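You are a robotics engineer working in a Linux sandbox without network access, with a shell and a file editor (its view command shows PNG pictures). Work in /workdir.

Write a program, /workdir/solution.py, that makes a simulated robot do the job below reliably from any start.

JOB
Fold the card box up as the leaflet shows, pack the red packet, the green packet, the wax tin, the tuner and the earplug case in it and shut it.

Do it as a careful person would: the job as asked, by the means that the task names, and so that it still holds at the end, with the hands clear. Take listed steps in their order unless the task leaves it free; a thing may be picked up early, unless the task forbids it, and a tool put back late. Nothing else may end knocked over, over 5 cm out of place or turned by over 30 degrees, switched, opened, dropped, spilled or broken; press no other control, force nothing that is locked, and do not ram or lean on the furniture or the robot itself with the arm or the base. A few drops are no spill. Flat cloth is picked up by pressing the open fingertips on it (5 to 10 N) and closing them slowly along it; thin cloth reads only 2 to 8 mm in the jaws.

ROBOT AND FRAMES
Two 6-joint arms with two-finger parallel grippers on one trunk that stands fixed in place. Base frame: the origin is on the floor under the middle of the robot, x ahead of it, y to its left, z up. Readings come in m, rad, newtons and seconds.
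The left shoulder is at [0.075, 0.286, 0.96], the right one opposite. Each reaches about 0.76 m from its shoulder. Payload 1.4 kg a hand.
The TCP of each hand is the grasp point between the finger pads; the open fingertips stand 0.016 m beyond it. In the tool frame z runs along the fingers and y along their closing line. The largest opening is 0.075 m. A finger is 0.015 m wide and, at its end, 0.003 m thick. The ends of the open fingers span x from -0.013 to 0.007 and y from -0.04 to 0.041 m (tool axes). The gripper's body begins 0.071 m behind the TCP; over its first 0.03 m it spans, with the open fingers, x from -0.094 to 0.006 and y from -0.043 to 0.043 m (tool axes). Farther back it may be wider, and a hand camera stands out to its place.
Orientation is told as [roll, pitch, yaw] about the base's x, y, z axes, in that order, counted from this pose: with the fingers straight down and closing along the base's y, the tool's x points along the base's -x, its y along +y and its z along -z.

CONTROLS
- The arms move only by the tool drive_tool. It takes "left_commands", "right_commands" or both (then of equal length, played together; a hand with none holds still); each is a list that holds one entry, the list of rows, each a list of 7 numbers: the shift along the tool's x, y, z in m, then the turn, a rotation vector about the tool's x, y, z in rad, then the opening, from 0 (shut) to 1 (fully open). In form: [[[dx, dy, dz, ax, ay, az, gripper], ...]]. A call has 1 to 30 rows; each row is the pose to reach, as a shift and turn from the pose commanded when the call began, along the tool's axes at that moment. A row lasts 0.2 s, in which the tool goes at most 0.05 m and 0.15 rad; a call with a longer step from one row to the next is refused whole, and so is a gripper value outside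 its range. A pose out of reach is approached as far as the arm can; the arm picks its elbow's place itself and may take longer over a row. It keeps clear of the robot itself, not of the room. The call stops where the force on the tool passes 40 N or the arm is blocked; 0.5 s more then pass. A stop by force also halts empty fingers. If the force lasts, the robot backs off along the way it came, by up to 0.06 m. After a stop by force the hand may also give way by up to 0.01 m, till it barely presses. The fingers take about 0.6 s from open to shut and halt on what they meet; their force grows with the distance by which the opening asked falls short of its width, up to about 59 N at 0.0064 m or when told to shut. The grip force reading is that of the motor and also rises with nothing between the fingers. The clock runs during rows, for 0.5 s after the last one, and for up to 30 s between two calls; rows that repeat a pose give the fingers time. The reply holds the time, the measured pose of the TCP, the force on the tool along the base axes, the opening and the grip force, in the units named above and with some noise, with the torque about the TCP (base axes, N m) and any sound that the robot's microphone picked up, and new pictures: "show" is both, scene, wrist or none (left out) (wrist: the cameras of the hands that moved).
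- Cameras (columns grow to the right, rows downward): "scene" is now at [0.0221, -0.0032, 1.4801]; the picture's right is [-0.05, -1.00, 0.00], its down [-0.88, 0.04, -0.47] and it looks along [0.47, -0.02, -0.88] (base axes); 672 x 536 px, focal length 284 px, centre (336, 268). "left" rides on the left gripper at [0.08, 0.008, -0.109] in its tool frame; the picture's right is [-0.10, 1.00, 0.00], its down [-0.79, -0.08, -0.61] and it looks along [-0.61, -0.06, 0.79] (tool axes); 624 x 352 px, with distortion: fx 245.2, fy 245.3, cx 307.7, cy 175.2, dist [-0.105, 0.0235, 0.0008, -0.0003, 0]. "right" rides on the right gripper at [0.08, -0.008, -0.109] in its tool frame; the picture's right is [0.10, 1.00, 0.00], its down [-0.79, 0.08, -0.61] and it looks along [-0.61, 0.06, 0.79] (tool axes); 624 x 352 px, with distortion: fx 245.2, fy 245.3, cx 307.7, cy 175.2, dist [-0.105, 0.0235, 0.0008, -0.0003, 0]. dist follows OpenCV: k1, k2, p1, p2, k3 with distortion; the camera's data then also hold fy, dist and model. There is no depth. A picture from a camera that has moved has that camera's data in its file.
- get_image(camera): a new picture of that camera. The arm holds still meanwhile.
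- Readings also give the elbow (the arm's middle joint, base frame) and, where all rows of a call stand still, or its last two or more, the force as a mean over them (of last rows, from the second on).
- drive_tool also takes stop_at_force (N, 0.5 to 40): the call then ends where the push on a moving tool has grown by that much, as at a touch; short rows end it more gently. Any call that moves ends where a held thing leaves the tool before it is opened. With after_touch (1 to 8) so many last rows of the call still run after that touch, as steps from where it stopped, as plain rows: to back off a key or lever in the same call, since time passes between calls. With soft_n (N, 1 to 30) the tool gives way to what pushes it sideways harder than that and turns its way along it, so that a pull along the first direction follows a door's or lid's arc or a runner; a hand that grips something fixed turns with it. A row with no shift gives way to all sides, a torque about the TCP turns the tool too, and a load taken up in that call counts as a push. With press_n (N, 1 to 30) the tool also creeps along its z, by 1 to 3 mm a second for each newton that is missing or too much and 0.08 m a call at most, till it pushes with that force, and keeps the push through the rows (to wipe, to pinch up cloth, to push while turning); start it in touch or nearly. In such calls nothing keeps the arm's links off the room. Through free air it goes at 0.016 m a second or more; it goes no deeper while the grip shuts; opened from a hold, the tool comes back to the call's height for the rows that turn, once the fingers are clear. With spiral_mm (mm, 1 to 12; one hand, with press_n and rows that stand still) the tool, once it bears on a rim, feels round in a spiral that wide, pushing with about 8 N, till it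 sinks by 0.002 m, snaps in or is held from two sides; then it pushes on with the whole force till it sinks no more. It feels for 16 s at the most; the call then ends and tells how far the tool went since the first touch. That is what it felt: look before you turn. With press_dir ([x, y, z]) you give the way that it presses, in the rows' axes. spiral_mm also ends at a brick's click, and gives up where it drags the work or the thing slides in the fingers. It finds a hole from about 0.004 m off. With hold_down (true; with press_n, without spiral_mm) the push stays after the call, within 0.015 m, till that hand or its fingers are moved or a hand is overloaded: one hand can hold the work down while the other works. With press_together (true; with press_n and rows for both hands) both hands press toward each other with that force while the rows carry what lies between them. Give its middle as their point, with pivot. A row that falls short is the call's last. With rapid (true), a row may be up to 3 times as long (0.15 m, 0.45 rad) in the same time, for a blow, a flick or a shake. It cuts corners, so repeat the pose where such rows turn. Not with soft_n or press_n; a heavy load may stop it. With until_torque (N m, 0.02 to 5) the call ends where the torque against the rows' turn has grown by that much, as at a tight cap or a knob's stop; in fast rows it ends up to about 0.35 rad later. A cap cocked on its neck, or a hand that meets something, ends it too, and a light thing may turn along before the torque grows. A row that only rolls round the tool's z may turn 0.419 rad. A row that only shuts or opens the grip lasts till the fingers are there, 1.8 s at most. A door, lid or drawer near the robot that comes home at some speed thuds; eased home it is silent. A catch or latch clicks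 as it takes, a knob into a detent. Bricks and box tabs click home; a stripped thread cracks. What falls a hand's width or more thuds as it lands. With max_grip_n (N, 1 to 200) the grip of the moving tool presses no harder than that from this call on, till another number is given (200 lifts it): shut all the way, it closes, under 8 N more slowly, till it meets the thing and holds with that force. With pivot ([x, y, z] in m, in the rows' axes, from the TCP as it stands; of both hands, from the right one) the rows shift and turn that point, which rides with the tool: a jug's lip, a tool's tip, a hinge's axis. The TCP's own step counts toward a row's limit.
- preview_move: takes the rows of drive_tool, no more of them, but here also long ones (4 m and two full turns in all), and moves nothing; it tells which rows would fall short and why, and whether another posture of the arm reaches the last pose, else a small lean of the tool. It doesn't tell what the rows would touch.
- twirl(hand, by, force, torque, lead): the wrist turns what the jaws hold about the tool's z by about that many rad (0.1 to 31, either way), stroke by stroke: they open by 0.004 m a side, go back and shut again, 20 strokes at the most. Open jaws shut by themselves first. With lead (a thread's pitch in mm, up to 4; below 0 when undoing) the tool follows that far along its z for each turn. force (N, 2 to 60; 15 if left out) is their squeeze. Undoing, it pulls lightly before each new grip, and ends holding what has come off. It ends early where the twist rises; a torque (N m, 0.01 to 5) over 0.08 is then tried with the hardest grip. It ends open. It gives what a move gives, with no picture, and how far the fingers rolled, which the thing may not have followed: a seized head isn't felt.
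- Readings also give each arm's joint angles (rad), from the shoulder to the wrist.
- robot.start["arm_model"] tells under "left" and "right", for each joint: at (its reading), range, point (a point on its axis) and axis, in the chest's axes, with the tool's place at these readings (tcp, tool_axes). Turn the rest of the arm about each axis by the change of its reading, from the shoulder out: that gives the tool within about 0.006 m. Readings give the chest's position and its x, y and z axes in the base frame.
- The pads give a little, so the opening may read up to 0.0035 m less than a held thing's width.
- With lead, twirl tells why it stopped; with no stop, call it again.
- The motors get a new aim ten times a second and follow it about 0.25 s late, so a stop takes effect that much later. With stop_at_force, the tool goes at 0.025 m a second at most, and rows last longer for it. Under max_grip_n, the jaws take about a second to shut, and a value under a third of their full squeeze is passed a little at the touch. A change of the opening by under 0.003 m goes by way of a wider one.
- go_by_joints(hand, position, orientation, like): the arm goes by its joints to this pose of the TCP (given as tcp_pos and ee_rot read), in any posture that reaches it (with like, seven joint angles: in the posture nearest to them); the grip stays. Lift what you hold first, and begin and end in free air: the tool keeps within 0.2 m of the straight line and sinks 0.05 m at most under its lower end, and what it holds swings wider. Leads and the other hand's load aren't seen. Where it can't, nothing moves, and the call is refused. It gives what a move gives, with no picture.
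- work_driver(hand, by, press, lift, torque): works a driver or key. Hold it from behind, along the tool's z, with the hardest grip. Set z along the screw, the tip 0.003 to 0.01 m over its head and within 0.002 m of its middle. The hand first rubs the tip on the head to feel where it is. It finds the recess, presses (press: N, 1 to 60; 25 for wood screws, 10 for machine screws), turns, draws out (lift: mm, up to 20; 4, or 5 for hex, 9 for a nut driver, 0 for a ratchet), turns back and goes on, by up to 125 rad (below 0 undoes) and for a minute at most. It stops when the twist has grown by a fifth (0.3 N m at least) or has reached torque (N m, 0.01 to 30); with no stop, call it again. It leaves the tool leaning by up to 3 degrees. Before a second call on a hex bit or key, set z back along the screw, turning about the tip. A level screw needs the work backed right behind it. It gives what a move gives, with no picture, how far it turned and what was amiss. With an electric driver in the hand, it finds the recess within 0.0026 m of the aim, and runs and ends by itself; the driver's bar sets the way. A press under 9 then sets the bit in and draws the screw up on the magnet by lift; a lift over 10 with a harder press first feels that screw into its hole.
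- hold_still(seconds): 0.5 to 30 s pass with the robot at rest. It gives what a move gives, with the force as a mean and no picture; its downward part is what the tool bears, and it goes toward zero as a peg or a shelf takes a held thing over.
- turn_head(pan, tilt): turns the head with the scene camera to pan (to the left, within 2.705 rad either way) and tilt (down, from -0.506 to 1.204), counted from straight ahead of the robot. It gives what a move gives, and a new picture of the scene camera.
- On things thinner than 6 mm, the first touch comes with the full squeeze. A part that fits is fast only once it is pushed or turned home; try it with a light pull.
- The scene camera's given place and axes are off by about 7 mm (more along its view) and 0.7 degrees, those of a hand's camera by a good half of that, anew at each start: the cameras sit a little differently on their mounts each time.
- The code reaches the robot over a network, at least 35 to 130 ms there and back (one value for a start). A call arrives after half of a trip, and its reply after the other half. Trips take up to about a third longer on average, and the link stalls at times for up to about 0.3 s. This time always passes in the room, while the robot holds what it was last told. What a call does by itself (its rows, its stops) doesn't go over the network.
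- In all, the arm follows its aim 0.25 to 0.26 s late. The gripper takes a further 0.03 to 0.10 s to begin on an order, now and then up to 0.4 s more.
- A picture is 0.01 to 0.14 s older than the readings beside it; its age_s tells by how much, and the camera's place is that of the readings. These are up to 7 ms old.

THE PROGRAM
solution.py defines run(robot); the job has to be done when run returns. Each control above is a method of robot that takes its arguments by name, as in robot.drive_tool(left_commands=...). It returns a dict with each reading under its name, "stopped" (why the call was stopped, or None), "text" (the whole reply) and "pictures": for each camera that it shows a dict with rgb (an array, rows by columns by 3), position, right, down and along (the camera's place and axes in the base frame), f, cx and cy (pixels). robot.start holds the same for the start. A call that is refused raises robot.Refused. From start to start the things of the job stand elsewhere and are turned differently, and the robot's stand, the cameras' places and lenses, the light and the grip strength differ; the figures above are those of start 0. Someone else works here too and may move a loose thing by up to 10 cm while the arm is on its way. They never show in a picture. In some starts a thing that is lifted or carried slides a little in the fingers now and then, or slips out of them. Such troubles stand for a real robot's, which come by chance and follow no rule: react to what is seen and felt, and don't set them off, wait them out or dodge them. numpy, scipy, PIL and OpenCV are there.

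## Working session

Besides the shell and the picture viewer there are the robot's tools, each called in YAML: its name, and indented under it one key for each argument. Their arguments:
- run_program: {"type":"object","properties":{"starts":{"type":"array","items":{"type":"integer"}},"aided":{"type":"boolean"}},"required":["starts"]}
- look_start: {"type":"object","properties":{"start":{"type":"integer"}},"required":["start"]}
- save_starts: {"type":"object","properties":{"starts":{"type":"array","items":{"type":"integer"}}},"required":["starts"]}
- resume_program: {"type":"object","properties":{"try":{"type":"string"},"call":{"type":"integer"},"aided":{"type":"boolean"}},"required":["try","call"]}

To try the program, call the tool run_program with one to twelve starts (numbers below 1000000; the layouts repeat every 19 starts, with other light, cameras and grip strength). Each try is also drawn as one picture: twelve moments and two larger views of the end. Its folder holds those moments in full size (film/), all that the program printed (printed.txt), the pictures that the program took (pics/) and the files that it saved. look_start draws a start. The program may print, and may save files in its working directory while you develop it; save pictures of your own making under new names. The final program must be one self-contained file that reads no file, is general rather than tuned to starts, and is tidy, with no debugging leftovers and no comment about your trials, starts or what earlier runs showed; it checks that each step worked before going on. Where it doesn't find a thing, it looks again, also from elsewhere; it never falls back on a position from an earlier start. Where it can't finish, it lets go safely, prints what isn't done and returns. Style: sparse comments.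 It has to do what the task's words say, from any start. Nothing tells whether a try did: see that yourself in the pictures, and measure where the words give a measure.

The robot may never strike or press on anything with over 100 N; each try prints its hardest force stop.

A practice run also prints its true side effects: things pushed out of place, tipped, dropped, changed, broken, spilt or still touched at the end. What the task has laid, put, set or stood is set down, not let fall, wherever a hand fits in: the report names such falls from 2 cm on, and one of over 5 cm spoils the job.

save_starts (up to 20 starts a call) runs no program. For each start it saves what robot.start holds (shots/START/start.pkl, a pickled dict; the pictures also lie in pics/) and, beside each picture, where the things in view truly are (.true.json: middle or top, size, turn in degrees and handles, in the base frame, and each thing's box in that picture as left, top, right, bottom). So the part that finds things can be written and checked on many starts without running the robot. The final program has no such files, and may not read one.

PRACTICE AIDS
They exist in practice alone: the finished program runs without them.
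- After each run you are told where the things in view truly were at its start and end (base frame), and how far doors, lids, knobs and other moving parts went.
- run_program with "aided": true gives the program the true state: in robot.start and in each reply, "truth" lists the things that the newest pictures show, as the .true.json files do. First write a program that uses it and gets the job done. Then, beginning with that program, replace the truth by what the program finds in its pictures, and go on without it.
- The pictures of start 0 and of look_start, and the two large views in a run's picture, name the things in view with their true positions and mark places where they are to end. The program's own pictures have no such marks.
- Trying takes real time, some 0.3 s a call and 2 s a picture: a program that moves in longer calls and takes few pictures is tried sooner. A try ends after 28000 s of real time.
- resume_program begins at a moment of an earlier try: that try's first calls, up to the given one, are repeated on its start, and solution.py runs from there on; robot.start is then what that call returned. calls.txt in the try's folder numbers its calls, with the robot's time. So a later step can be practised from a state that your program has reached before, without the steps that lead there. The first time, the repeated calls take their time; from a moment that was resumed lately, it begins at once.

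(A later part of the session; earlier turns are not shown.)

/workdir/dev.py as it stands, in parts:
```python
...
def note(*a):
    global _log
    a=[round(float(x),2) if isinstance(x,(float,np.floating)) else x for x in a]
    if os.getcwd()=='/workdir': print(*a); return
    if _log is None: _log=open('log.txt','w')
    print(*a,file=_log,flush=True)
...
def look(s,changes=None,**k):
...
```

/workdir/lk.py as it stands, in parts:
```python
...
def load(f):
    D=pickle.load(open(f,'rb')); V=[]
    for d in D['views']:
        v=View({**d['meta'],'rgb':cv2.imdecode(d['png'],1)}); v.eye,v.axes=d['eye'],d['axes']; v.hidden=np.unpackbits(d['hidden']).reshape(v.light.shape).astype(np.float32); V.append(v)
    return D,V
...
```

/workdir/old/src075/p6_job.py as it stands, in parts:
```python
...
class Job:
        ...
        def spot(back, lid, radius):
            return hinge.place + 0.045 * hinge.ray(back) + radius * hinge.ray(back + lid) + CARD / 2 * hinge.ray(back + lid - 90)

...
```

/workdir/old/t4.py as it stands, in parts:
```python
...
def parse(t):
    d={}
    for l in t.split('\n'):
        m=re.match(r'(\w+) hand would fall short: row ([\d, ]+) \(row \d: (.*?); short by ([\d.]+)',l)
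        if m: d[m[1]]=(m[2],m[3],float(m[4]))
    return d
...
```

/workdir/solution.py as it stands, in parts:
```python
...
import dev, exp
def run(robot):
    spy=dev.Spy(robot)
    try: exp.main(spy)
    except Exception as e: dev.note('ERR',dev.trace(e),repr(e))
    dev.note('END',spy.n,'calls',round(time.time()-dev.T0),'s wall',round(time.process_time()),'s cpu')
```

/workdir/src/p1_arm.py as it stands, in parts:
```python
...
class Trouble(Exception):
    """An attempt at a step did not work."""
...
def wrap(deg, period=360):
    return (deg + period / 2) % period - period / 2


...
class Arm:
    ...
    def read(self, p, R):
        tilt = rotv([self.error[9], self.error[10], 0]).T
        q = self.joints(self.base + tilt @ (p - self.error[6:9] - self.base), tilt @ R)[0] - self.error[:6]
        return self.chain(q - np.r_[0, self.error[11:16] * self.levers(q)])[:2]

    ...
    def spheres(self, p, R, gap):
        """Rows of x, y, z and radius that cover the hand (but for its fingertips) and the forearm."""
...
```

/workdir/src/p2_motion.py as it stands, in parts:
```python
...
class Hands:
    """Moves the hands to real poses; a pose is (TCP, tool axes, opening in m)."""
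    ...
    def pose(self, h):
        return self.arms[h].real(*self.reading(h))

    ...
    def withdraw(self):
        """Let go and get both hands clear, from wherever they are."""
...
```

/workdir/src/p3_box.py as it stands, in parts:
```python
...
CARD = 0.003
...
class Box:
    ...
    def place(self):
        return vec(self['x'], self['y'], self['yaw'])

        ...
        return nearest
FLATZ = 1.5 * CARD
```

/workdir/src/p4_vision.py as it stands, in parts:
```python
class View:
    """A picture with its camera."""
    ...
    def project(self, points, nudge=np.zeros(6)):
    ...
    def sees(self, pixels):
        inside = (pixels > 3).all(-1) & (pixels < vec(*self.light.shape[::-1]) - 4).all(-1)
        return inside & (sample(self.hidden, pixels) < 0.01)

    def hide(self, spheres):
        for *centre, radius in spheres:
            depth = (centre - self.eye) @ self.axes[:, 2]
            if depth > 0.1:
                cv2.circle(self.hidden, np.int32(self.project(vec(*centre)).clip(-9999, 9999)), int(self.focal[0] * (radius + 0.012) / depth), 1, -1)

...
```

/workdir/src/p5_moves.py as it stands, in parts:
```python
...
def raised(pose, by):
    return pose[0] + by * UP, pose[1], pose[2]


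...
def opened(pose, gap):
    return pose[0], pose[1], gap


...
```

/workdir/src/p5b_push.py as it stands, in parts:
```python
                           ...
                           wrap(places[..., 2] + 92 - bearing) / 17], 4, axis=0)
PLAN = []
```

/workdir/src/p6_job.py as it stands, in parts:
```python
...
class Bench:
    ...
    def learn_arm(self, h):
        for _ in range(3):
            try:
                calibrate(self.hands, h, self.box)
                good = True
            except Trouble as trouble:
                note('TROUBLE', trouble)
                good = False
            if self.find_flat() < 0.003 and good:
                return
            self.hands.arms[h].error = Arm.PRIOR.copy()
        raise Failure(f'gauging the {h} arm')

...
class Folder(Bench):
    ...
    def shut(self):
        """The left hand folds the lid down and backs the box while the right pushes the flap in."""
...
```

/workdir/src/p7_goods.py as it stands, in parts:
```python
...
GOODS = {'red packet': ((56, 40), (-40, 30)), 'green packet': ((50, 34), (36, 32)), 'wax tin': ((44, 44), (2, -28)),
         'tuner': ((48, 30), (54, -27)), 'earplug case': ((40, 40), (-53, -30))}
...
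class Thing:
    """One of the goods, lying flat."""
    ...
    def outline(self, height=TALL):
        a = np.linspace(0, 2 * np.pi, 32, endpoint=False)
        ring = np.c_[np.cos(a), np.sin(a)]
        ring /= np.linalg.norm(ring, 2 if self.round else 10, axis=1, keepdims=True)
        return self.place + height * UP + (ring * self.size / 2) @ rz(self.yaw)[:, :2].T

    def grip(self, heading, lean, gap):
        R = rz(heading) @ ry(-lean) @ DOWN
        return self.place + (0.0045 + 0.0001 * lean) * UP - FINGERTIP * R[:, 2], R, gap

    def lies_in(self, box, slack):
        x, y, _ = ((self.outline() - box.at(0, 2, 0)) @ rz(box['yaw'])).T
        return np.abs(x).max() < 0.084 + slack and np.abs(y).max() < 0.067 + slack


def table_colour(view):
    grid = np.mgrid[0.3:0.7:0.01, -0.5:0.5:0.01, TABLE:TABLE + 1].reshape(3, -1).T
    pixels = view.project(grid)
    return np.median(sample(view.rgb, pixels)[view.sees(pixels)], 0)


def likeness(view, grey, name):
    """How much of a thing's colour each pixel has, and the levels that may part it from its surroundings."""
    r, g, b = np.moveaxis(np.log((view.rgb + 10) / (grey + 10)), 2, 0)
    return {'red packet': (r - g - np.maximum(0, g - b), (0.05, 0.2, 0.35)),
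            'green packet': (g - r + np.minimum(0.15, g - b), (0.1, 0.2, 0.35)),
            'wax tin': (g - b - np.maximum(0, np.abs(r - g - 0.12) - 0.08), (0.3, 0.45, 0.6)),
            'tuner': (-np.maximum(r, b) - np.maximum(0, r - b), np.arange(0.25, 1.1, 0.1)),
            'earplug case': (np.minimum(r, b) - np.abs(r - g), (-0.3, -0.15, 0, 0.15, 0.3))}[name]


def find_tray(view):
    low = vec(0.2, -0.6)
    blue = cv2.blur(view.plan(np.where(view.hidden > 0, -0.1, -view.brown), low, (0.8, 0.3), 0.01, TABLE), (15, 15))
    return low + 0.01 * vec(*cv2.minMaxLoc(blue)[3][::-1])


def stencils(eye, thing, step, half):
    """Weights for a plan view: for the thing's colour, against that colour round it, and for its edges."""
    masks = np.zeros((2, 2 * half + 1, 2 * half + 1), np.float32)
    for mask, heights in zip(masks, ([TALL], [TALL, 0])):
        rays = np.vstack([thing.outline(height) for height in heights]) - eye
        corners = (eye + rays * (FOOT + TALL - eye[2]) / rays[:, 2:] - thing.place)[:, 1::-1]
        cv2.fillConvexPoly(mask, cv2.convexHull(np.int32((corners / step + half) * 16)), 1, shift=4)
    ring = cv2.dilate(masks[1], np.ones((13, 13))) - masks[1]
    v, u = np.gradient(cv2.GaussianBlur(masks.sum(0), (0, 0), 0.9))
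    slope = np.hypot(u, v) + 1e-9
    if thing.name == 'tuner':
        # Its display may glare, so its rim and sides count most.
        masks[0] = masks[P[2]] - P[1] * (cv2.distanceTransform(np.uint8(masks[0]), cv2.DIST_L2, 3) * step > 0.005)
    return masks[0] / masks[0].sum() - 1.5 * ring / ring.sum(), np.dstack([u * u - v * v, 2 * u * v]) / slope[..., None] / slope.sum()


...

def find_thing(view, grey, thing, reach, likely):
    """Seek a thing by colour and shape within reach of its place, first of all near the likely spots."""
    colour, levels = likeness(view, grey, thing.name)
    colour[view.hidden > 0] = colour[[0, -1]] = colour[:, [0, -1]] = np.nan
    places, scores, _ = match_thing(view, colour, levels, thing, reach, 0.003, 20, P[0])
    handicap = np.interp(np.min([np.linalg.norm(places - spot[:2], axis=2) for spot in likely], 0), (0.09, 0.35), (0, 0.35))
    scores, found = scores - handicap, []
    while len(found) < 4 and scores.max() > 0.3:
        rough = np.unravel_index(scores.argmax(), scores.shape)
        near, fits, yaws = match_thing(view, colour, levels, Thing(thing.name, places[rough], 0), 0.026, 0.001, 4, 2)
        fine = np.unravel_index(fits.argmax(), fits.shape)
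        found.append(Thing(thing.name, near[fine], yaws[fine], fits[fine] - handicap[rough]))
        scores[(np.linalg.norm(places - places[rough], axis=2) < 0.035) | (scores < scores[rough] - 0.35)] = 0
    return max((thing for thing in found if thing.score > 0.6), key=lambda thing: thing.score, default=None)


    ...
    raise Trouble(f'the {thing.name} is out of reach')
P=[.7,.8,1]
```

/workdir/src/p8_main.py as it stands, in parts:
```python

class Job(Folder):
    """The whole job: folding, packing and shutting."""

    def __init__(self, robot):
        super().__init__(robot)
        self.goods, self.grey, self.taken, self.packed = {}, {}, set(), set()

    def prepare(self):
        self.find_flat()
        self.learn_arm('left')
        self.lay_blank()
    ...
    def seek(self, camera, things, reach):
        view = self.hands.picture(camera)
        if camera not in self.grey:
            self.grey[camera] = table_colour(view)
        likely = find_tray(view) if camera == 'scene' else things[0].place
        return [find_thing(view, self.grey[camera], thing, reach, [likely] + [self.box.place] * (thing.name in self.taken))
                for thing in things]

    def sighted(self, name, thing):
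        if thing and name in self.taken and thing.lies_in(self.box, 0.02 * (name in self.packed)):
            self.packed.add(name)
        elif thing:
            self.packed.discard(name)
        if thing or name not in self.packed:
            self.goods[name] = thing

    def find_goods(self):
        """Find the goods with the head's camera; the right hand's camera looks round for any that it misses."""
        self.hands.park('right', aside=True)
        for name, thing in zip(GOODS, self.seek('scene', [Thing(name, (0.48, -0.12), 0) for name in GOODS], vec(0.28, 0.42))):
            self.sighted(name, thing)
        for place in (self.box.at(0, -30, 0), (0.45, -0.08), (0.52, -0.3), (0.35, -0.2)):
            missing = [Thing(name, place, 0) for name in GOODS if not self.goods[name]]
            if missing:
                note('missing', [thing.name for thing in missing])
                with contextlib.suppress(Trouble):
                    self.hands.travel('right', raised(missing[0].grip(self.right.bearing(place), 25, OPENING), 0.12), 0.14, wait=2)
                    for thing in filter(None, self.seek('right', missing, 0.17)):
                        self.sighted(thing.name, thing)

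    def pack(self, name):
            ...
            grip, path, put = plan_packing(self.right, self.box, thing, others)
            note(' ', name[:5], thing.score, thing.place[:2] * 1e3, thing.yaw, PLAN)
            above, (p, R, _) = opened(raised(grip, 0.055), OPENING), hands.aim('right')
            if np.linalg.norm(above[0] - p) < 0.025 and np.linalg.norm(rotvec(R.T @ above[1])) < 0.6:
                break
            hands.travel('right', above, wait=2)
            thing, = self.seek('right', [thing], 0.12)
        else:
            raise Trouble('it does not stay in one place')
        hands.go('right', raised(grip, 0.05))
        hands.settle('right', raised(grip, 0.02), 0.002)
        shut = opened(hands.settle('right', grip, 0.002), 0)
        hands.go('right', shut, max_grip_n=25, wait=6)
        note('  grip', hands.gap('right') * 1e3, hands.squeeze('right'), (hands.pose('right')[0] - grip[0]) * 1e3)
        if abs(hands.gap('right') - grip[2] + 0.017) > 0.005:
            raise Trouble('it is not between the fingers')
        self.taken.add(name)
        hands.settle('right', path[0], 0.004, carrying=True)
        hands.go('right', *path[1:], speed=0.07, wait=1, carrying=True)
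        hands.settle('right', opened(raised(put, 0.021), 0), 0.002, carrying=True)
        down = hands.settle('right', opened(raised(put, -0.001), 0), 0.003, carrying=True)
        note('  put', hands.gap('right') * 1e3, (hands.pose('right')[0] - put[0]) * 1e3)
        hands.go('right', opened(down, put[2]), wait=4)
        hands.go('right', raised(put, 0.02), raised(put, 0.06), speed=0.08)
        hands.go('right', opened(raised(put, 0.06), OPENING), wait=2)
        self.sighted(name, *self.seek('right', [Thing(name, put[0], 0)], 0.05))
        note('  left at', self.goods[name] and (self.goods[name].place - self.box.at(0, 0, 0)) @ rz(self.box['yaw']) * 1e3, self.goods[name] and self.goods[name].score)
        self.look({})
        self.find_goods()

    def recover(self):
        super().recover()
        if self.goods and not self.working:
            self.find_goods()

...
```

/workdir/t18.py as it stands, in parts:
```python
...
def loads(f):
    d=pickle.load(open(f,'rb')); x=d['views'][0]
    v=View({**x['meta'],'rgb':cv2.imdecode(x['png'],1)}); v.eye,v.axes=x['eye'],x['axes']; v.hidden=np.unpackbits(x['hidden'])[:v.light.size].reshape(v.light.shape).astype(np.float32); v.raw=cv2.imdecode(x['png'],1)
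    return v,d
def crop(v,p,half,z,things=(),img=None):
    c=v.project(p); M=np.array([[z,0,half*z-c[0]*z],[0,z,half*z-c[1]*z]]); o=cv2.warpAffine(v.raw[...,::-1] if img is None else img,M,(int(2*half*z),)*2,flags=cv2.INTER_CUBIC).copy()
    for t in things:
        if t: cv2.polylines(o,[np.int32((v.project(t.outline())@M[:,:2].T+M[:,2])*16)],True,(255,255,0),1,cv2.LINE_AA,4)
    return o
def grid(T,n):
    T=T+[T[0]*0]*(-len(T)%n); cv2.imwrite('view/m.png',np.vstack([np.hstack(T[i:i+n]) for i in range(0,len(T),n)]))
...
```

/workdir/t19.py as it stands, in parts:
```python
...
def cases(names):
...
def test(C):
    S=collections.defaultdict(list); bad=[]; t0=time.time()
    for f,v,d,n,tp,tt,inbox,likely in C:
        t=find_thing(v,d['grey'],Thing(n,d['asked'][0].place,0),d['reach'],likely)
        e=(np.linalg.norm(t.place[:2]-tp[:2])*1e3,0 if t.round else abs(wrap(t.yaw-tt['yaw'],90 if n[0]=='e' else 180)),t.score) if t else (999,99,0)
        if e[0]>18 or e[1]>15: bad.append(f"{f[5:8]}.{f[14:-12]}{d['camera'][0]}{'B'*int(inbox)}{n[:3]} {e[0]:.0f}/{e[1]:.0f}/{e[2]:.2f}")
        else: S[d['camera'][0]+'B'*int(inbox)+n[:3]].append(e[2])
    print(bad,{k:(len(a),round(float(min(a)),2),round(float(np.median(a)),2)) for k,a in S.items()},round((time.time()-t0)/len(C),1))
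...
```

```bash
cd /workdir && python - <<'E'
import re
f='src/p7_goods.py'; s=open(f).read()
s=s.replace("masks[0] = masks[P[2]] - P[1] * (cv2","masks[0] -= 0.8 * (cv2").replace("0.003, 20, P[0])","0.003, 20, 0.7)").replace("P=[.7,.8,1]\n","")
open(f,'w').write(s)
f='src/p8_main.py'; s=open(f).read()
a=s.index("    def sighted"); b=s.index("    def find_goods")
s=s[:a]+'''    def sighted(self, name, thing):
        """Note where a thing was seen; the walls hide packed ones in part, so only a plain sighting counts for those."""
        if name in self.packed and not (thing and thing.score > PLAINLY and not thing.lies_in(self.box, 0.02)):
            return
        self.goods[name] = thing
        self.packed.discard(name)
        if thing and name in self.taken and thing.lies_in(self.box, 0):
            self.packed.add(name)

'''+s[b:]
a=s.index("        note('  put'"); b=s.index("    def recover")
s=s[:a]+'''        note('  put', hands.gap('right') * 1e3, (hands.pose('right')[0] - put[0]) * 1e3)
        if not holding():
            raise Trouble('it slipped out of the fingers')
        left = Thing(name, self.box.at(*GOODS[name][1], 0) + hands.pose('right')[0] - put[0], self.box['yaw'])
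        hands.go('right', opened(down, put[2]), wait=4)
        hands.go('right', raised(put, 0.02), raised(put, 0.06), speed=0.08)
        self.look({})
        if left.lies_in(self.box, 0.01):
            self.goods[name] = left
            self.packed.add(name)
        self.find_goods()

'''+s[b:]
s=s.replace('''        if abs(hands.gap('right') - grip[2] + 0.017) > 0.005:
''','''        if not holding():
''').replace('''            raise Trouble('it does not stay in one place')
''','''            raise Trouble('it does not stay in one place')

        def holding():
            return abs(hands.gap('right') - grip[2] + 0.017) < 0.005
''')
s=s.replace('\n\nclass Job','\n\nPLAINLY = 1.15\n\n\nclass Job',1)
open(f,'w').write(s)
E
cat > t19b.py <<'E'
from t19 import *
test(list(cases(GOODS)))
E
timeout 560 python t19b.py; nproc
```

```text
['080.4sgre 63/0/1.18'] {'sred': (12, 1.42, 1.77), 'sgre': (11, 1.14, 1.38), 'swax': (12, 1.73, 1.94), 'stun': (12, 1.24, 1.54), 'sear': (12, 1.61, 1.66), 'rred': (12, 1.63, 1.73), 'sBred': (12, 1.51, 1.59), 'rgre': (12, 1.31, 1.34), 'sBgre': (12, 1.31, 1.56), 'rwax': (12, 1.81, 1.86), 'sBwax': (12, 1.31, 1.58), 'rtun': (11, 1.25, 1.43), 'sBtun': (10, 0.82, 0.97), 'rear': (4, 1.58, 1.64), 'sBear': (4, 1.55, 1.68)} 0.4
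2
```

```bash
cd /workdir && python - <<'E'
f='src/p3_box.py'; s=open(f).read()
s=s.replace("FLATZ = 1.5 * CARD\n","").replace("FLATZ","1.5 * CARD"); open(f,'w').write(s)
f='src/p5b_push.py'; s=open(f).read()
s=s.replace("PLAN = []","PLAN = []  #DEV"); open(f,'w').write(s)
f='src/p6_job.py'; s=open(f).read()
s=s.replace("""                note('TROUBLE', trouble)
""","""                note('TROUBLE', trouble)
                print(trouble)
"""); open(f,'w').write(s)
open('src/p8_main.py','a').write('''

def run(robot):
    job = Job(robot)
    stages = {'laying out the blank': job.prepare, 'folding the box up': job.fold_up, 'packing': job.fill, 'shutting': job.close}
    try:
        for name, stage in list(stages.items()):
            stage()
            del stages[name]
        print('The box is folded, packed and shut.')
    except (Failure, Trouble, robot.Refused) as reason:
        job.hands.withdraw()
        print(f"Gave up at: {reason}. Not done: {', '.join(stages)}.")
''')
E
cat > build.py <<'E'
import glob,re,sys,ast
out=[]
for f in sorted(glob.glob('/workdir/src/p*.py')):
    out+=[l for l in open(f) if not re.match(r'\s*(note|mark)\(',l) and '#DEV' not in l]
s=''.join(out); ast.parse(s)
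assert not re.search(r'\b(note|mark|trace)\(|PLAN\b|robot\.(true|news)',s)
open(sys.argv[1] if sys.argv[1:] else '/workdir/solution.py','w').write(s); print(len(out),'lines',max(map(len,out)))
E
python build.py final.py; python -m pyflakes final.py 2>&1 | head; cat t18.py; cat > t22.py <<'E'
from t19 import *
for f,v,d,n,tp,tt,inbox,likely in cases(['green packet']):
    if '080_start4' in f and d['camera']=='scene' and not inbox:
        print(f,tp,tt,[ (t.name,t.place,t.score) for t in d['found'] if t])
E
python t22.py; grep -A3 'green' runs/080_start4/log.txt
```

```text
1659 lines 154
python3.13: No module named pyflakes
from dev import *
import sys
def loads(f):
    d=pickle.load(open(f,'rb')); x=d['views'][0]
    v=View({**x['meta'],'rgb':cv2.imdecode(x['png'],1)}); v.eye,v.axes=x['eye'],x['axes']; v.hidden=np.unpackbits(x['hidden'])[:v.light.size].reshape(v.light.shape).astype(np.float32); v.raw=cv2.imdecode(x['png'],1)
    return v,d
def crop(v,p,half,z,things=(),img=None):
    c=v.project(p); M=np.array([[z,0,half*z-c[0]*z],[0,z,half*z-c[1]*z]]); o=cv2.warpAffine(v.raw[...,::-1] if img is None else img,M,(int(2*half*z),)*2,flags=cv2.INTER_CUBIC).copy()
    for t in things:
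        if t: cv2.polylines(o,[np.int32((v.project(t.outline())@M[:,:2].T+M[:,2])*16)],True,(255,255,0),1,cv2.LINE_AA,4)
    return o
def grid(T,n):
    T=T+[T[0]*0]*(-len(T)%n); cv2.imwrite('view/m.png',np.vstack([np.hstack(T[i:i+n]) for i in range(0,len(T),n)]))
if __name__=='__main__':
    T=[]
    for run in sorted(glob.glob('runs/077*')):
        seen=set()
        for f in sorted(glob.glob(run+'/seek*.pkl')):
            v,d=loads(f)
            if d['camera']=='right':
                n=d['asked'][0].name
                if n not in seen and n[0]!='e': 
                    T.append(crop(v,d['asked'][0].place,80,1.4,d['found']))
                    if n=='tuner': T.append(last)
                seen.add(n)
            else: last=crop(v,Box(**d['box']).at(0,0,20),40,2.8,d['found'])
    grid(T,5)
runs/080_start4/seek503.pkl [ 0.7 -0.2  0.7] {'name': 'green packet', 'centre': [0.677, -0.182, 0.734], 'size': [0.05, 0.034, 0.018], 'yaw': -20.0, 'tilt': 0, 'foot_top_z': [0.725, 0.743]} [('red packet', array([ 0.6, -0.2,  0.7]), [0.92, 1.85]), ('green packet', array([ 0.7, -0.2,  0.7]), [0.9, 1.13]), ('wax tin', array([ 0.6, -0.2,  0.7]), [0.96, 1.95]), ('tuner', array([ 0.6, -0.2,  0.7]), [0.76, 1.46]), ('earplug case', array([ 0.6, -0.3,  0.7]), [0.87, 1.64])]
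@532 packing the green packet
  green [0.9, 1.15] [ 665. -179.] 156 [0.49, 0.034, -35.0, 45.0, 88.0, 45.0]
  green [0.82, 1.35] [ 676. -183.] 162 [0.49, 0.034, -29.0, 45.0, 88.0, 45.0]
  grip 33.4 20.9 [1.7 0.7 1.7]
  put 33.4 [-1.6 -2.3 -0.8]
  left at [33.9 22.6  4. ] [0.8, 1.49]
```

```bash
cd /workdir && cat > t22.py <<'E'
from t19 import *
v,d=loads('runs/080_start4/seek503.pkl')
T=[]
ts=[find_thing(v,d['grey'],Thing(n,d['asked'][0].place,0),d['reach'],[find_tray(v)]) for n in GOODS]
print([(t.name,t.place*1e3,t.score) for t in ts],find_tray(v)*1e3,d['asked'][0].place,d['reach'])
T.append(crop(v,vec(.63,-.2,.73),60,5,ts)); T.append(crop(v,vec(.63,-.2,.73),60,5))
grid(T,2)
E
python t22.py
```

```text
[('red packet', array([ 582., -150.,  724.]), np.float64(1.8396524707237987)), ('green packet', array([ 640., -241.,  724.]), np.float64(1.1751482486724854)), ('wax tin', array([ 558., -216.,  724.]), np.float64(1.9451308250427246)), ('tuner', array([ 640., -244.,  724.]), np.float64(1.5592889785766602)), ('earplug case', array([ 575., -293.,  724.]), np.float64(1.6536753177642822))] [ 600. -250.] [ 0.5 -0.1  0.7] [0.3 0.4]
```

View /workdir/view/m.png

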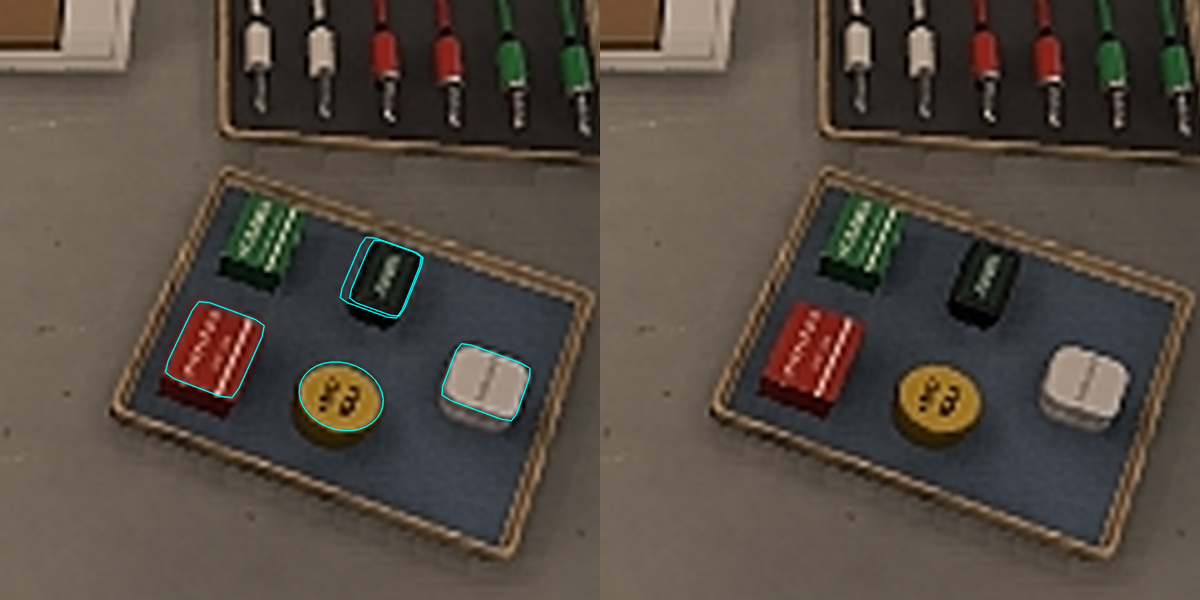

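```bash
cd /workdir && ls shots | sort -n | tr '\n' ' '; ls shots/0 shots/0/pics; cat t16.py
```

```text
0 1 2 3 4 5 6 7 8 9 10 11 12 13 14 15 16 17 18 shots/0:
pics
start.pkl

shots/0/pics:
000_left.json
000_left.png
000_left.true.json
000_right.json
000_right.png
000_right.true.json
000_scene.json
000_scene.png
000_scene.true.json
from dev import *
import json
def truth(s):
    T={}
    for f in glob.glob(f'shots/{s}/pics/*.true.json'):
        d=json.load(open(f)); d=d if isinstance(d,list) else d.get('things',d)
        for t in d: T[t['name']]=t
    return T
if __name__=='__main__':
  np.set_printoptions(precision=2)
  for cam in('scene','right'):
    S=collections.defaultdict(list)
    for s in range(19):
        T=truth(s); v=View(pickle.load(open(f'shots/{s}/start.pkl','rb'))['pictures'][cam])
        d=json.load(open(f'shots/{s}/pics/000_{cam}.true.json')); d=d if isinstance(d,list) else d.get('things',d); seen=[t['name'] for t in d]
        grey=np.median(v.plan(v.rgb,(.3,-.5),(.7,.5),.01,.72).reshape(-1,3),0); S['table'].append([np.log(grey[0]/grey[1]),np.log(grey[1]/grey[2]),grey[1]])
        P={n:vec(*T[n]['centre']) for n in('red packet','green packet','wax tin','tuner','earplug case') if n in seen}
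        if 'tuner' in P and 'wax tin' in P: P['tray']=(P['tuner']+P['wax tin'])/2-.018*UP
        for n,p in P.items():
            w=.013 if n!='tray' else .004
            c=np.median(v.plan(v.rgb,p[:2]-w,p[:2]+w,.002,p[2]+.009).reshape(-1,3),0); c=(c+10)/(grey+10)
            S[n].append([np.log(c[0]/c[1]),np.log(c[1]/c[2]),np.log(c[1])])
    for n,a in S.items(): print(cam,n,len(a),*np.percentile(a,(3,15,50,85,97),axis=0).T)
```

save_starts:
  starts: [19,20,21,22,23,24,25,26,27,28,29,30,31,32,33,34,35,36,37,38]

```text
shots/19: start.pkl, pics/000_scene.true.json, pics/000_right.true.json, pics/000_left.true.json
shots/20: start.pkl, pics/000_scene.true.json, pics/000_right.true.json, pics/000_left.true.json
shots/21: start.pkl, pics/000_scene.true.json, pics/000_right.true.json, pics/000_left.true.json
shots/22: start.pkl, pics/000_scene.true.json, pics/000_right.true.json, pics/000_left.true.json
shots/23: start.pkl, pics/000_scene.true.json, pics/000_right.true.json, pics/000_left.true.json
shots/24: start.pkl, pics/000_scene.true.json, pics/000_right.true.json, pics/000_left.true.json
shots/25: start.pkl, pics/000_scene.true.json, pics/000_right.true.json, pics/000_left.true.json
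shots/26: start.pkl, pics/000_scene.true.json, pics/000_right.true.json, pics/000_left.true.json
shots/27: start.pkl, pics/000_scene.true.json, pics/000_right.true.json, pics/000_left.true.json
shots/28: start.pkl, pics/000_scene.true.json, pics/000_right.true.json, pics/000_left.true.json
shots/29: start.pkl, pics/000_scene.true.json, pics/000_right.true.json, pics/000_left.true.json
shots/30: start.pkl, pics/000_scene.true.json, pics/000_right.true.json, pics/000_left.true.json
shots/31: start.pkl, pics/000_scene.true.json, pics/000_right.true.json, pics/000_left.true.json
shots/32: start.pkl, pics/000_scene.true.json, pics/000_right.true.json, pics/000_left.true.json
shots/33: start.pkl, pics/000_scene.true.json, pics/000_right.true.json, pics/000_left.true.json
shots/34: start.pkl, pics/000_scene.true.json, pics/000_right.true.json, pics/000_left.true.json
shots/35: start.pkl, pics/000_scene.true.json, pics/000_right.true.json, pics/000_left.true.json
shots/36: start.pkl, pics/000_scene.true.json, pics/000_right.true.json, pics/000_left.true.json
shots/37: start.pkl, pics/000_scene.true.json, pics/000_right.true.json, pics/000_left.true.json
shots/38: start.pkl, pics/000_scene.true.json, pics/000_right.true.json, pics/000_left.true.json
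```

save_starts:
  starts: [39,40,41,42,43,44,45,46,47,48,49,50,51,52,53,54,55,56,57,58]

```text
shots/39: start.pkl, pics/000_scene.true.json, pics/000_right.true.json, pics/000_left.true.json
shots/40: start.pkl, pics/000_scene.true.json, pics/000_right.true.json, pics/000_left.true.json
shots/41: start.pkl, pics/000_scene.true.json, pics/000_right.true.json, pics/000_left.true.json
shots/42: start.pkl, pics/000_scene.true.json, pics/000_right.true.json, pics/000_left.true.json
shots/43: start.pkl, pics/000_scene.true.json, pics/000_right.true.json, pics/000_left.true.json
shots/44: start.pkl, pics/000_scene.true.json, pics/000_right.true.json, pics/000_left.true.json
shots/45: start.pkl, pics/000_scene.true.json, pics/000_right.true.json, pics/000_left.true.json
shots/46: start.pkl, pics/000_scene.true.json, pics/000_right.true.json, pics/000_left.true.json
shots/47: start.pkl, pics/000_scene.true.json, pics/000_right.true.json, pics/000_left.true.json
shots/48: start.pkl, pics/000_scene.true.json, pics/000_right.true.json, pics/000_left.true.json
shots/49: start.pkl, pics/000_scene.true.json, pics/000_right.true.json, pics/000_left.true.json
shots/50: start.pkl, pics/000_scene.true.json, pics/000_right.true.json, pics/000_left.true.json
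shots/51: start.pkl, pics/000_scene.true.json, pics/000_right.true.json, pics/000_left.true.json
shots/52: start.pkl, pics/000_scene.true.json, pics/000_right.true.json, pics/000_left.true.json
shots/53: start.pkl, pics/000_scene.true.json, pics/000_right.true.json, pics/000_left.true.json
shots/54: start.pkl, pics/000_scene.true.json, pics/000_right.true.json, pics/000_left.true.json
shots/55: start.pkl, pics/000_scene.true.json, pics/000_right.true.json, pics/000_left.true.json
shots/56: start.pkl, pics/000_scene.true.json, pics/000_right.true.json, pics/000_left.true.json
shots/57: start.pkl, pics/000_scene.true.json, pics/000_right.true.json, pics/000_left.true.json
shots/58: start.pkl, pics/000_scene.true.json, pics/000_right.true.json, pics/000_left.true.json
```

```bash
cd /workdir && cat > t23.py <<'E'
from t18 import *
import json,types
def scene(s):
    st=pickle.load(open(f'shots/{s}/start.pkl','rb')); H=Hands(types.SimpleNamespace(start=st)); v=View(st['pictures']['scene']); v.raw=st['pictures']['scene']['rgb']
    for h in H.arms: v.hide(H.arms[h].spheres(*H.pose(h),H.gap(h)))
    d=json.load(open(f'shots/{s}/pics/000_scene.true.json')); d=d if isinstance(d,list) else d.get('things',d)
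    return v,{t['name']:t for t in d}
def test(starts,names):
    S=collections.defaultdict(list); bad=[]; T=[]
    for s in starts:
        v,tr=scene(s); grey=table_colour(v); tray=find_tray(v)
        if not all(n in tr and v.sees(v.project(Thing(n,tr[n]['centre'],0).outline())).mean()>.6 for n in GOODS): continue
        for n in names:
            tp=vec(*tr[n]['centre'])
            if not v.sees(v.project(Thing(n,tp,0).outline())).all(): continue
            t=find_thing(v,grey,Thing(n,(.48,-.12),0),vec(.28,.42),[tray])
            e=(np.linalg.norm(t.place[:2]-tp[:2])*1e3,0 if t.round else abs(wrap(t.yaw-tr[n]['yaw'],90 if n[0]=='e' else 180)),t.score) if t else (999,99,0)
            if e[0]>35 or e[1]>15: bad.append(f"{s}{n[:3]} {e[0]:.0f}/{e[1]:.0f}/{e[2]:.2f}"); T.append(crop(v,tp,60,2.5,[t])); continue
            h=v.hidden.copy(); v.hide([[*t.place+.01*UP,.022]])
            f=find_thing(v,grey,Thing(n,(.48,-.12),0),vec(.28,.42),[tray]); v.hidden=h
            S[n[:3]].append((e[2],f.score if f else .6))
            if f and f.score>1.1: T.append(crop(v,f.place,60,2.5,[f])); bad.append(f'fp{s}{n[:3]}{f.score:.2f}/{e[2]:.2f}')
    np.set_printoptions(precision=2); print(bad)
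    for k,a in S.items(): a=np.array(a); print(k,len(a),'true',np.percentile(a[:,0],(0,10,50)),'false',np.percentile(a[:,1],(50,90,100)),'margin',(a[:,0]-a[:,1]).min().round(2))
    if T: grid(T[:15],5)
if __name__=='__main__': test(range(59),[n for n in GOODS if not sys.argv[1:] or n[0] in sys.argv[1]])
E
time python t23.py; sed -i 's/range(19)/range(59)/' t16.py; python t16.py
```

```text
['fp0gre1.12/1.26', 'fp1ear1.14/1.69', 'fp4gre1.16/1.13', 'fp7gre1.13/1.37', 'fp9ear1.28/1.51', 'fp10gre1.18/1.32', 'fp12gre1.11/1.42', 'fp14ear1.53/1.72', 'fp16ear1.22/1.66', 'fp17gre1.17/1.30', 'fp20gre1.11/1.34', 'fp23gre1.14/1.12', 'fp27ear1.18/1.57', 'fp29gre1.27/1.36', 'fp32ear1.41/1.70', 'fp33ear1.57/1.78', 'fp37ear1.10/1.93', 'fp39gre1.11/1.40', 'fp42gre1.21/1.25', 'fp44gre1.11/1.30', 'fp48gre1.21/1.43']
red 41 true [1.34 1.52 1.68] false [0.6  0.6  0.66] margin 0.74
gre 39 true [1.12 1.25 1.36] false [1.05 1.17 1.27] margin -0.04
wax 40 true [1.65 1.75 1.92] false [0.6 0.6 0.6] margin 1.05
tun 42 true [1.19 1.37 1.53] false [0.77 0.89 0.95] margin 0.39
ear 36 true [1.42 1.56 1.69] false [0.93 1.25 1.57] margin 0.2
scene table 59 [0.07 0.1  0.14 0.16 0.18] [0.15 0.19 0.24 0.3  0.35] [ 79.76  87.44 100.13 113.56 127.85]
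scene red packet 59 [0.12 0.19 0.54 0.66 0.76] [-0.18 -0.12 -0.06  0.    0.05] [-0.8  -0.53 -0.28  0.23  0.43]
scene green packet 59 [-0.48 -0.44 -0.34 -0.26 -0.12] [-0.16  0.    0.1   0.18  0.23] [-0.5  -0.16  0.06  0.17  0.21]
scene wax tin 59 [-0.04  0.09  0.13  0.14  0.16] [0.   0.4  0.57 0.71 0.79] [-0.32  0.07  0.16  0.23  0.27]
scene tuner 59 [-0.26 -0.23 -0.2  -0.15 -0.12] [-0.27 -0.24 -0.13 -0.06 -0.01] [-0.83 -0.72 -0.56 -0.41 -0.29]
scene earplug case 59 [-0.1  -0.06 -0.04 -0.01 -0.  ] [-0.2  -0.15 -0.11 -0.05 -0.03] [-0.26  0.27  0.41  0.5   0.55]
scene tray 59 [-0.26 -0.23 -0.22 -0.19 -0.18] [-0.36 -0.32 -0.29 -0.24 -0.18] [-0.48 -0.43 -0.36 -0.25 -0.17]
right table 59 [0.09 0.11 0.14 0.19 0.21] [0.18 0.23 0.3  0.34 0.39] [ 82.63  88.04  99.5  117.16 131.75]
right red packet 59 [-0.08 -0.02  0.51  0.73  0.85] [-0.34 -0.19 -0.1  -0.03 -0.01] [-0.86 -0.71 -0.38 -0.    0.17]
right green packet 59 [-0.52 -0.39 -0.27 -0.06 -0.02] [-0.31 -0.19  0.01  0.1   0.17] [-0.73 -0.63 -0.05  0.14  0.27]
right wax tin 59 [-0.23 -0.19  0.1   0.13  0.15] [-0.31 -0.22  0.35  0.71  0.79] [-0.64 -0.48 -0.03  0.21  0.26]
right tuner 59 [-0.26 -0.23 -0.2  -0.07 -0.01] [-0.37 -0.35 -0.18 -0.11 -0.04] [-0.91 -0.75 -0.63 -0.35 -0.08]
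right earplug case 59 [-0.27 -0.23 -0.05 -0.02  0.03] [-0.38 -0.34 -0.17 -0.1  -0.06] [-0.89 -0.48 -0.01  0.45  0.55]
right tray 59 [-0.25 -0.24 -0.22 -0.06  0.02] [-0.39 -0.37 -0.32 -0.18  0.49] [-0.82 -0.48 -0.36 -0.29 -0.19]
real	4m9.623s
user	4m2.640s
sys	0m0.511s
```

View /workdir/view/m.png

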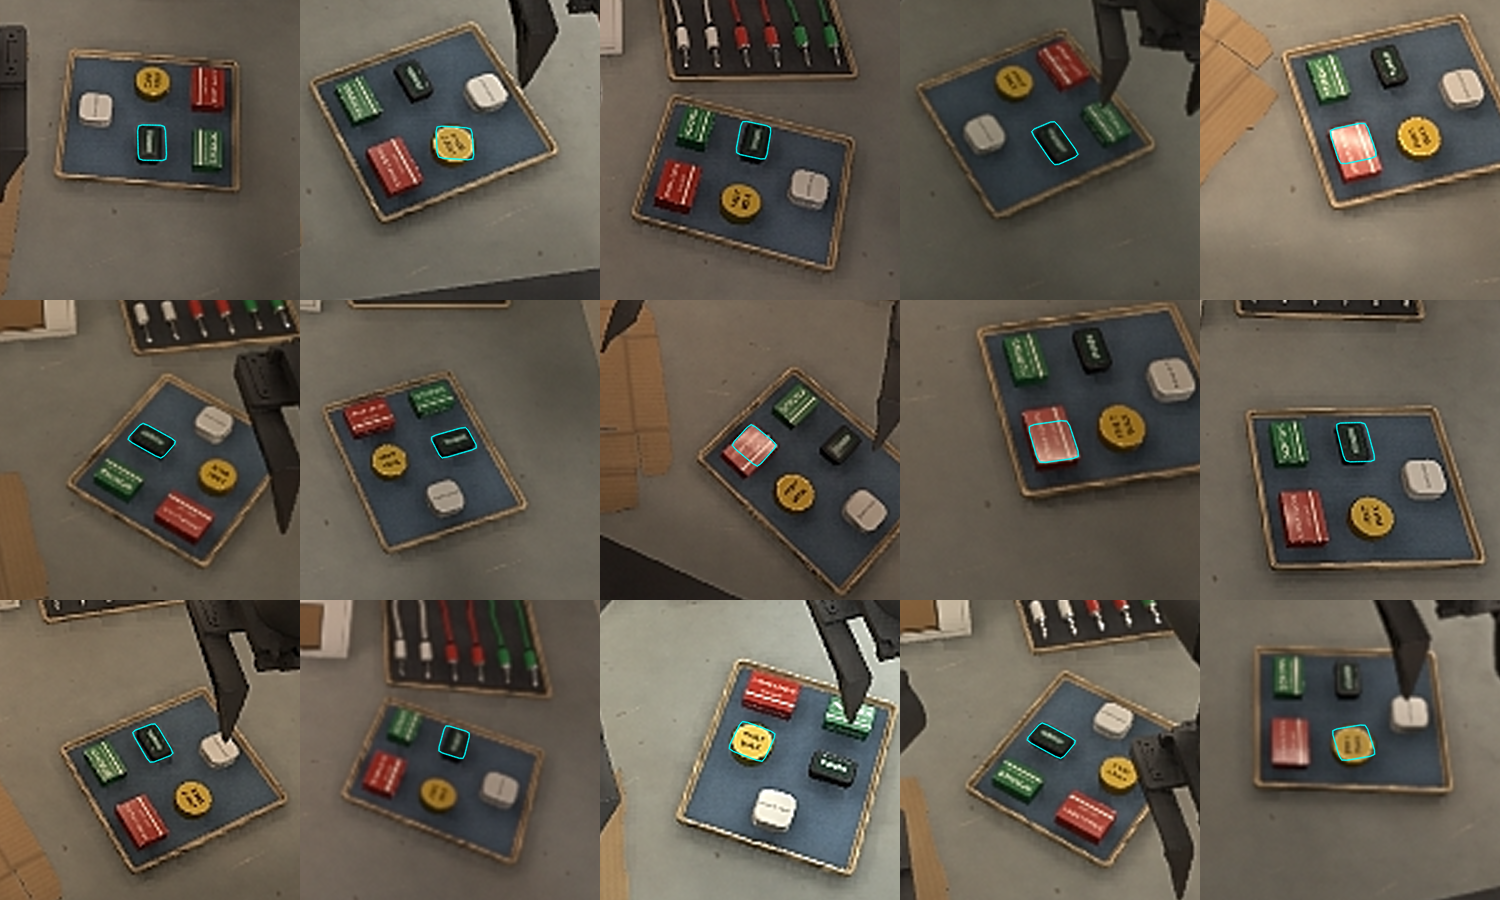

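```bash
cd /workdir && python - <<'E'
f='src/p7_goods.py'; s=open(f).read()
s=s.replace("(g - r + np.minimum(0.15, g - b), (0.1, 0.2, 0.35))","(g - r + np.minimum(0.15, g - b) + np.minimum(0, g + 0.45) / 2, (0.05, 0.15, 0.3))")
s=s.replace("(np.minimum(r, b) - np.abs(r - g), (","(np.minimum(r, b) - np.abs(r - g) - np.maximum(0, r - b), (")
s=s.replace('''def find_thing(view, grey, thing, reach, likely):
    """Seek a thing by colour and shape within reach of its place, first of all near the likely spots."""''','''def nearest(places, spots):
    return np.min([np.linalg.norm(places - spot[:2], axis=-1) for spot in (vec(9, 9), *spots)], 0)


def find_thing(view, grey, thing, reach, likely, occupied=()):
    """Seek a thing by colour and shape within reach of its place, first of all near the likely spots."""''')
s=s.replace('''np.min([np.linalg.norm(places - spot[:2], axis=2) for spot in likely], 0)''','nearest(places, likely)')
s=s.replace("scores, found = scores - handicap, []","scores, found = (scores - handicap) * (nearest(places, occupied) > 0.022), []")
s=s.replace("        fine = np.unravel","        fits *= nearest(near, occupied) > 0.022\n        fine = np.unravel")
open(f,'w').write(s)
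f='src/p8_main.py'; s=open(f).read()
a=s.index("        return [find_thing(view"); b=s.index("    def sighted")
s=s[:a]+'''        names = [thing.name for thing in things]
        known, found = [other for name, other in self.goods.items() if name not in names], []
        for thing in things:
            found.append(find_thing(view, self.grey[camera], thing, reach, [likely] + [self.box.place] * (thing.name in self.taken),
                                    [other.place for other in known + found if other and other.score > PLAINLY]))
        return found

'''+s[b:]
open(f,'w').write(s)
s=open('t23.py').read()
s=s.replace("        for n in names:\n","        occ=[]\n        for n in names:\n").replace("[tray])","[tray],occ)").replace("            S[n[:3]]","            occ+=[t.place]*int(t.score>1.15)\n            S[n[:3]]").replace("if not v.sees(v.project(Thing(n,tp,0).outline())).all(): continue","if not v.sees(v.project(Thing(n,tp,0).outline())).all(): occ.append(tp); continue")
open('t23.py','w').write(s)
E
(python t23.py > /tmp/a.txt 2>&1 &  python t19b.py; wait; cat /tmp/a.txt)
```

```text
[] {'sred': (12, 1.42, 1.77), 'sgre': (12, 1.15, 1.44), 'swax': (12, 1.73, 1.94), 'stun': (12, 1.24, 1.54), 'sear': (12, 1.61, 1.66), 'rred': (12, 1.63, 1.73), 'sBred': (12, 1.51, 1.59), 'rgre': (12, 1.33, 1.38), 'sBgre': (12, 1.35, 1.58), 'rwax': (12, 1.81, 1.86), 'sBwax': (12, 1.31, 1.58), 'rtun': (11, 1.25, 1.43), 'sBtun': (10, 0.82, 0.97), 'rear': (4, 1.58, 1.64), 'sBear': (4, 1.54, 1.67)} 0.4
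[]
red 41 true [1.34 1.52 1.68] false [0.6  0.6  0.66] margin 0.74
gre 39 true [1.13 1.29 1.4 ] false [0.86 0.95 1.01] margin 0.33
wax 40 true [1.65 1.75 1.92] false [0.6 0.6 0.6] margin 1.05
tun 42 true [1.19 1.37 1.53] false [0.74 0.88 0.95] margin 0.39
ear 36 true [1.43 1.56 1.69] false [0.6  0.87 0.95] margin 0.61
```

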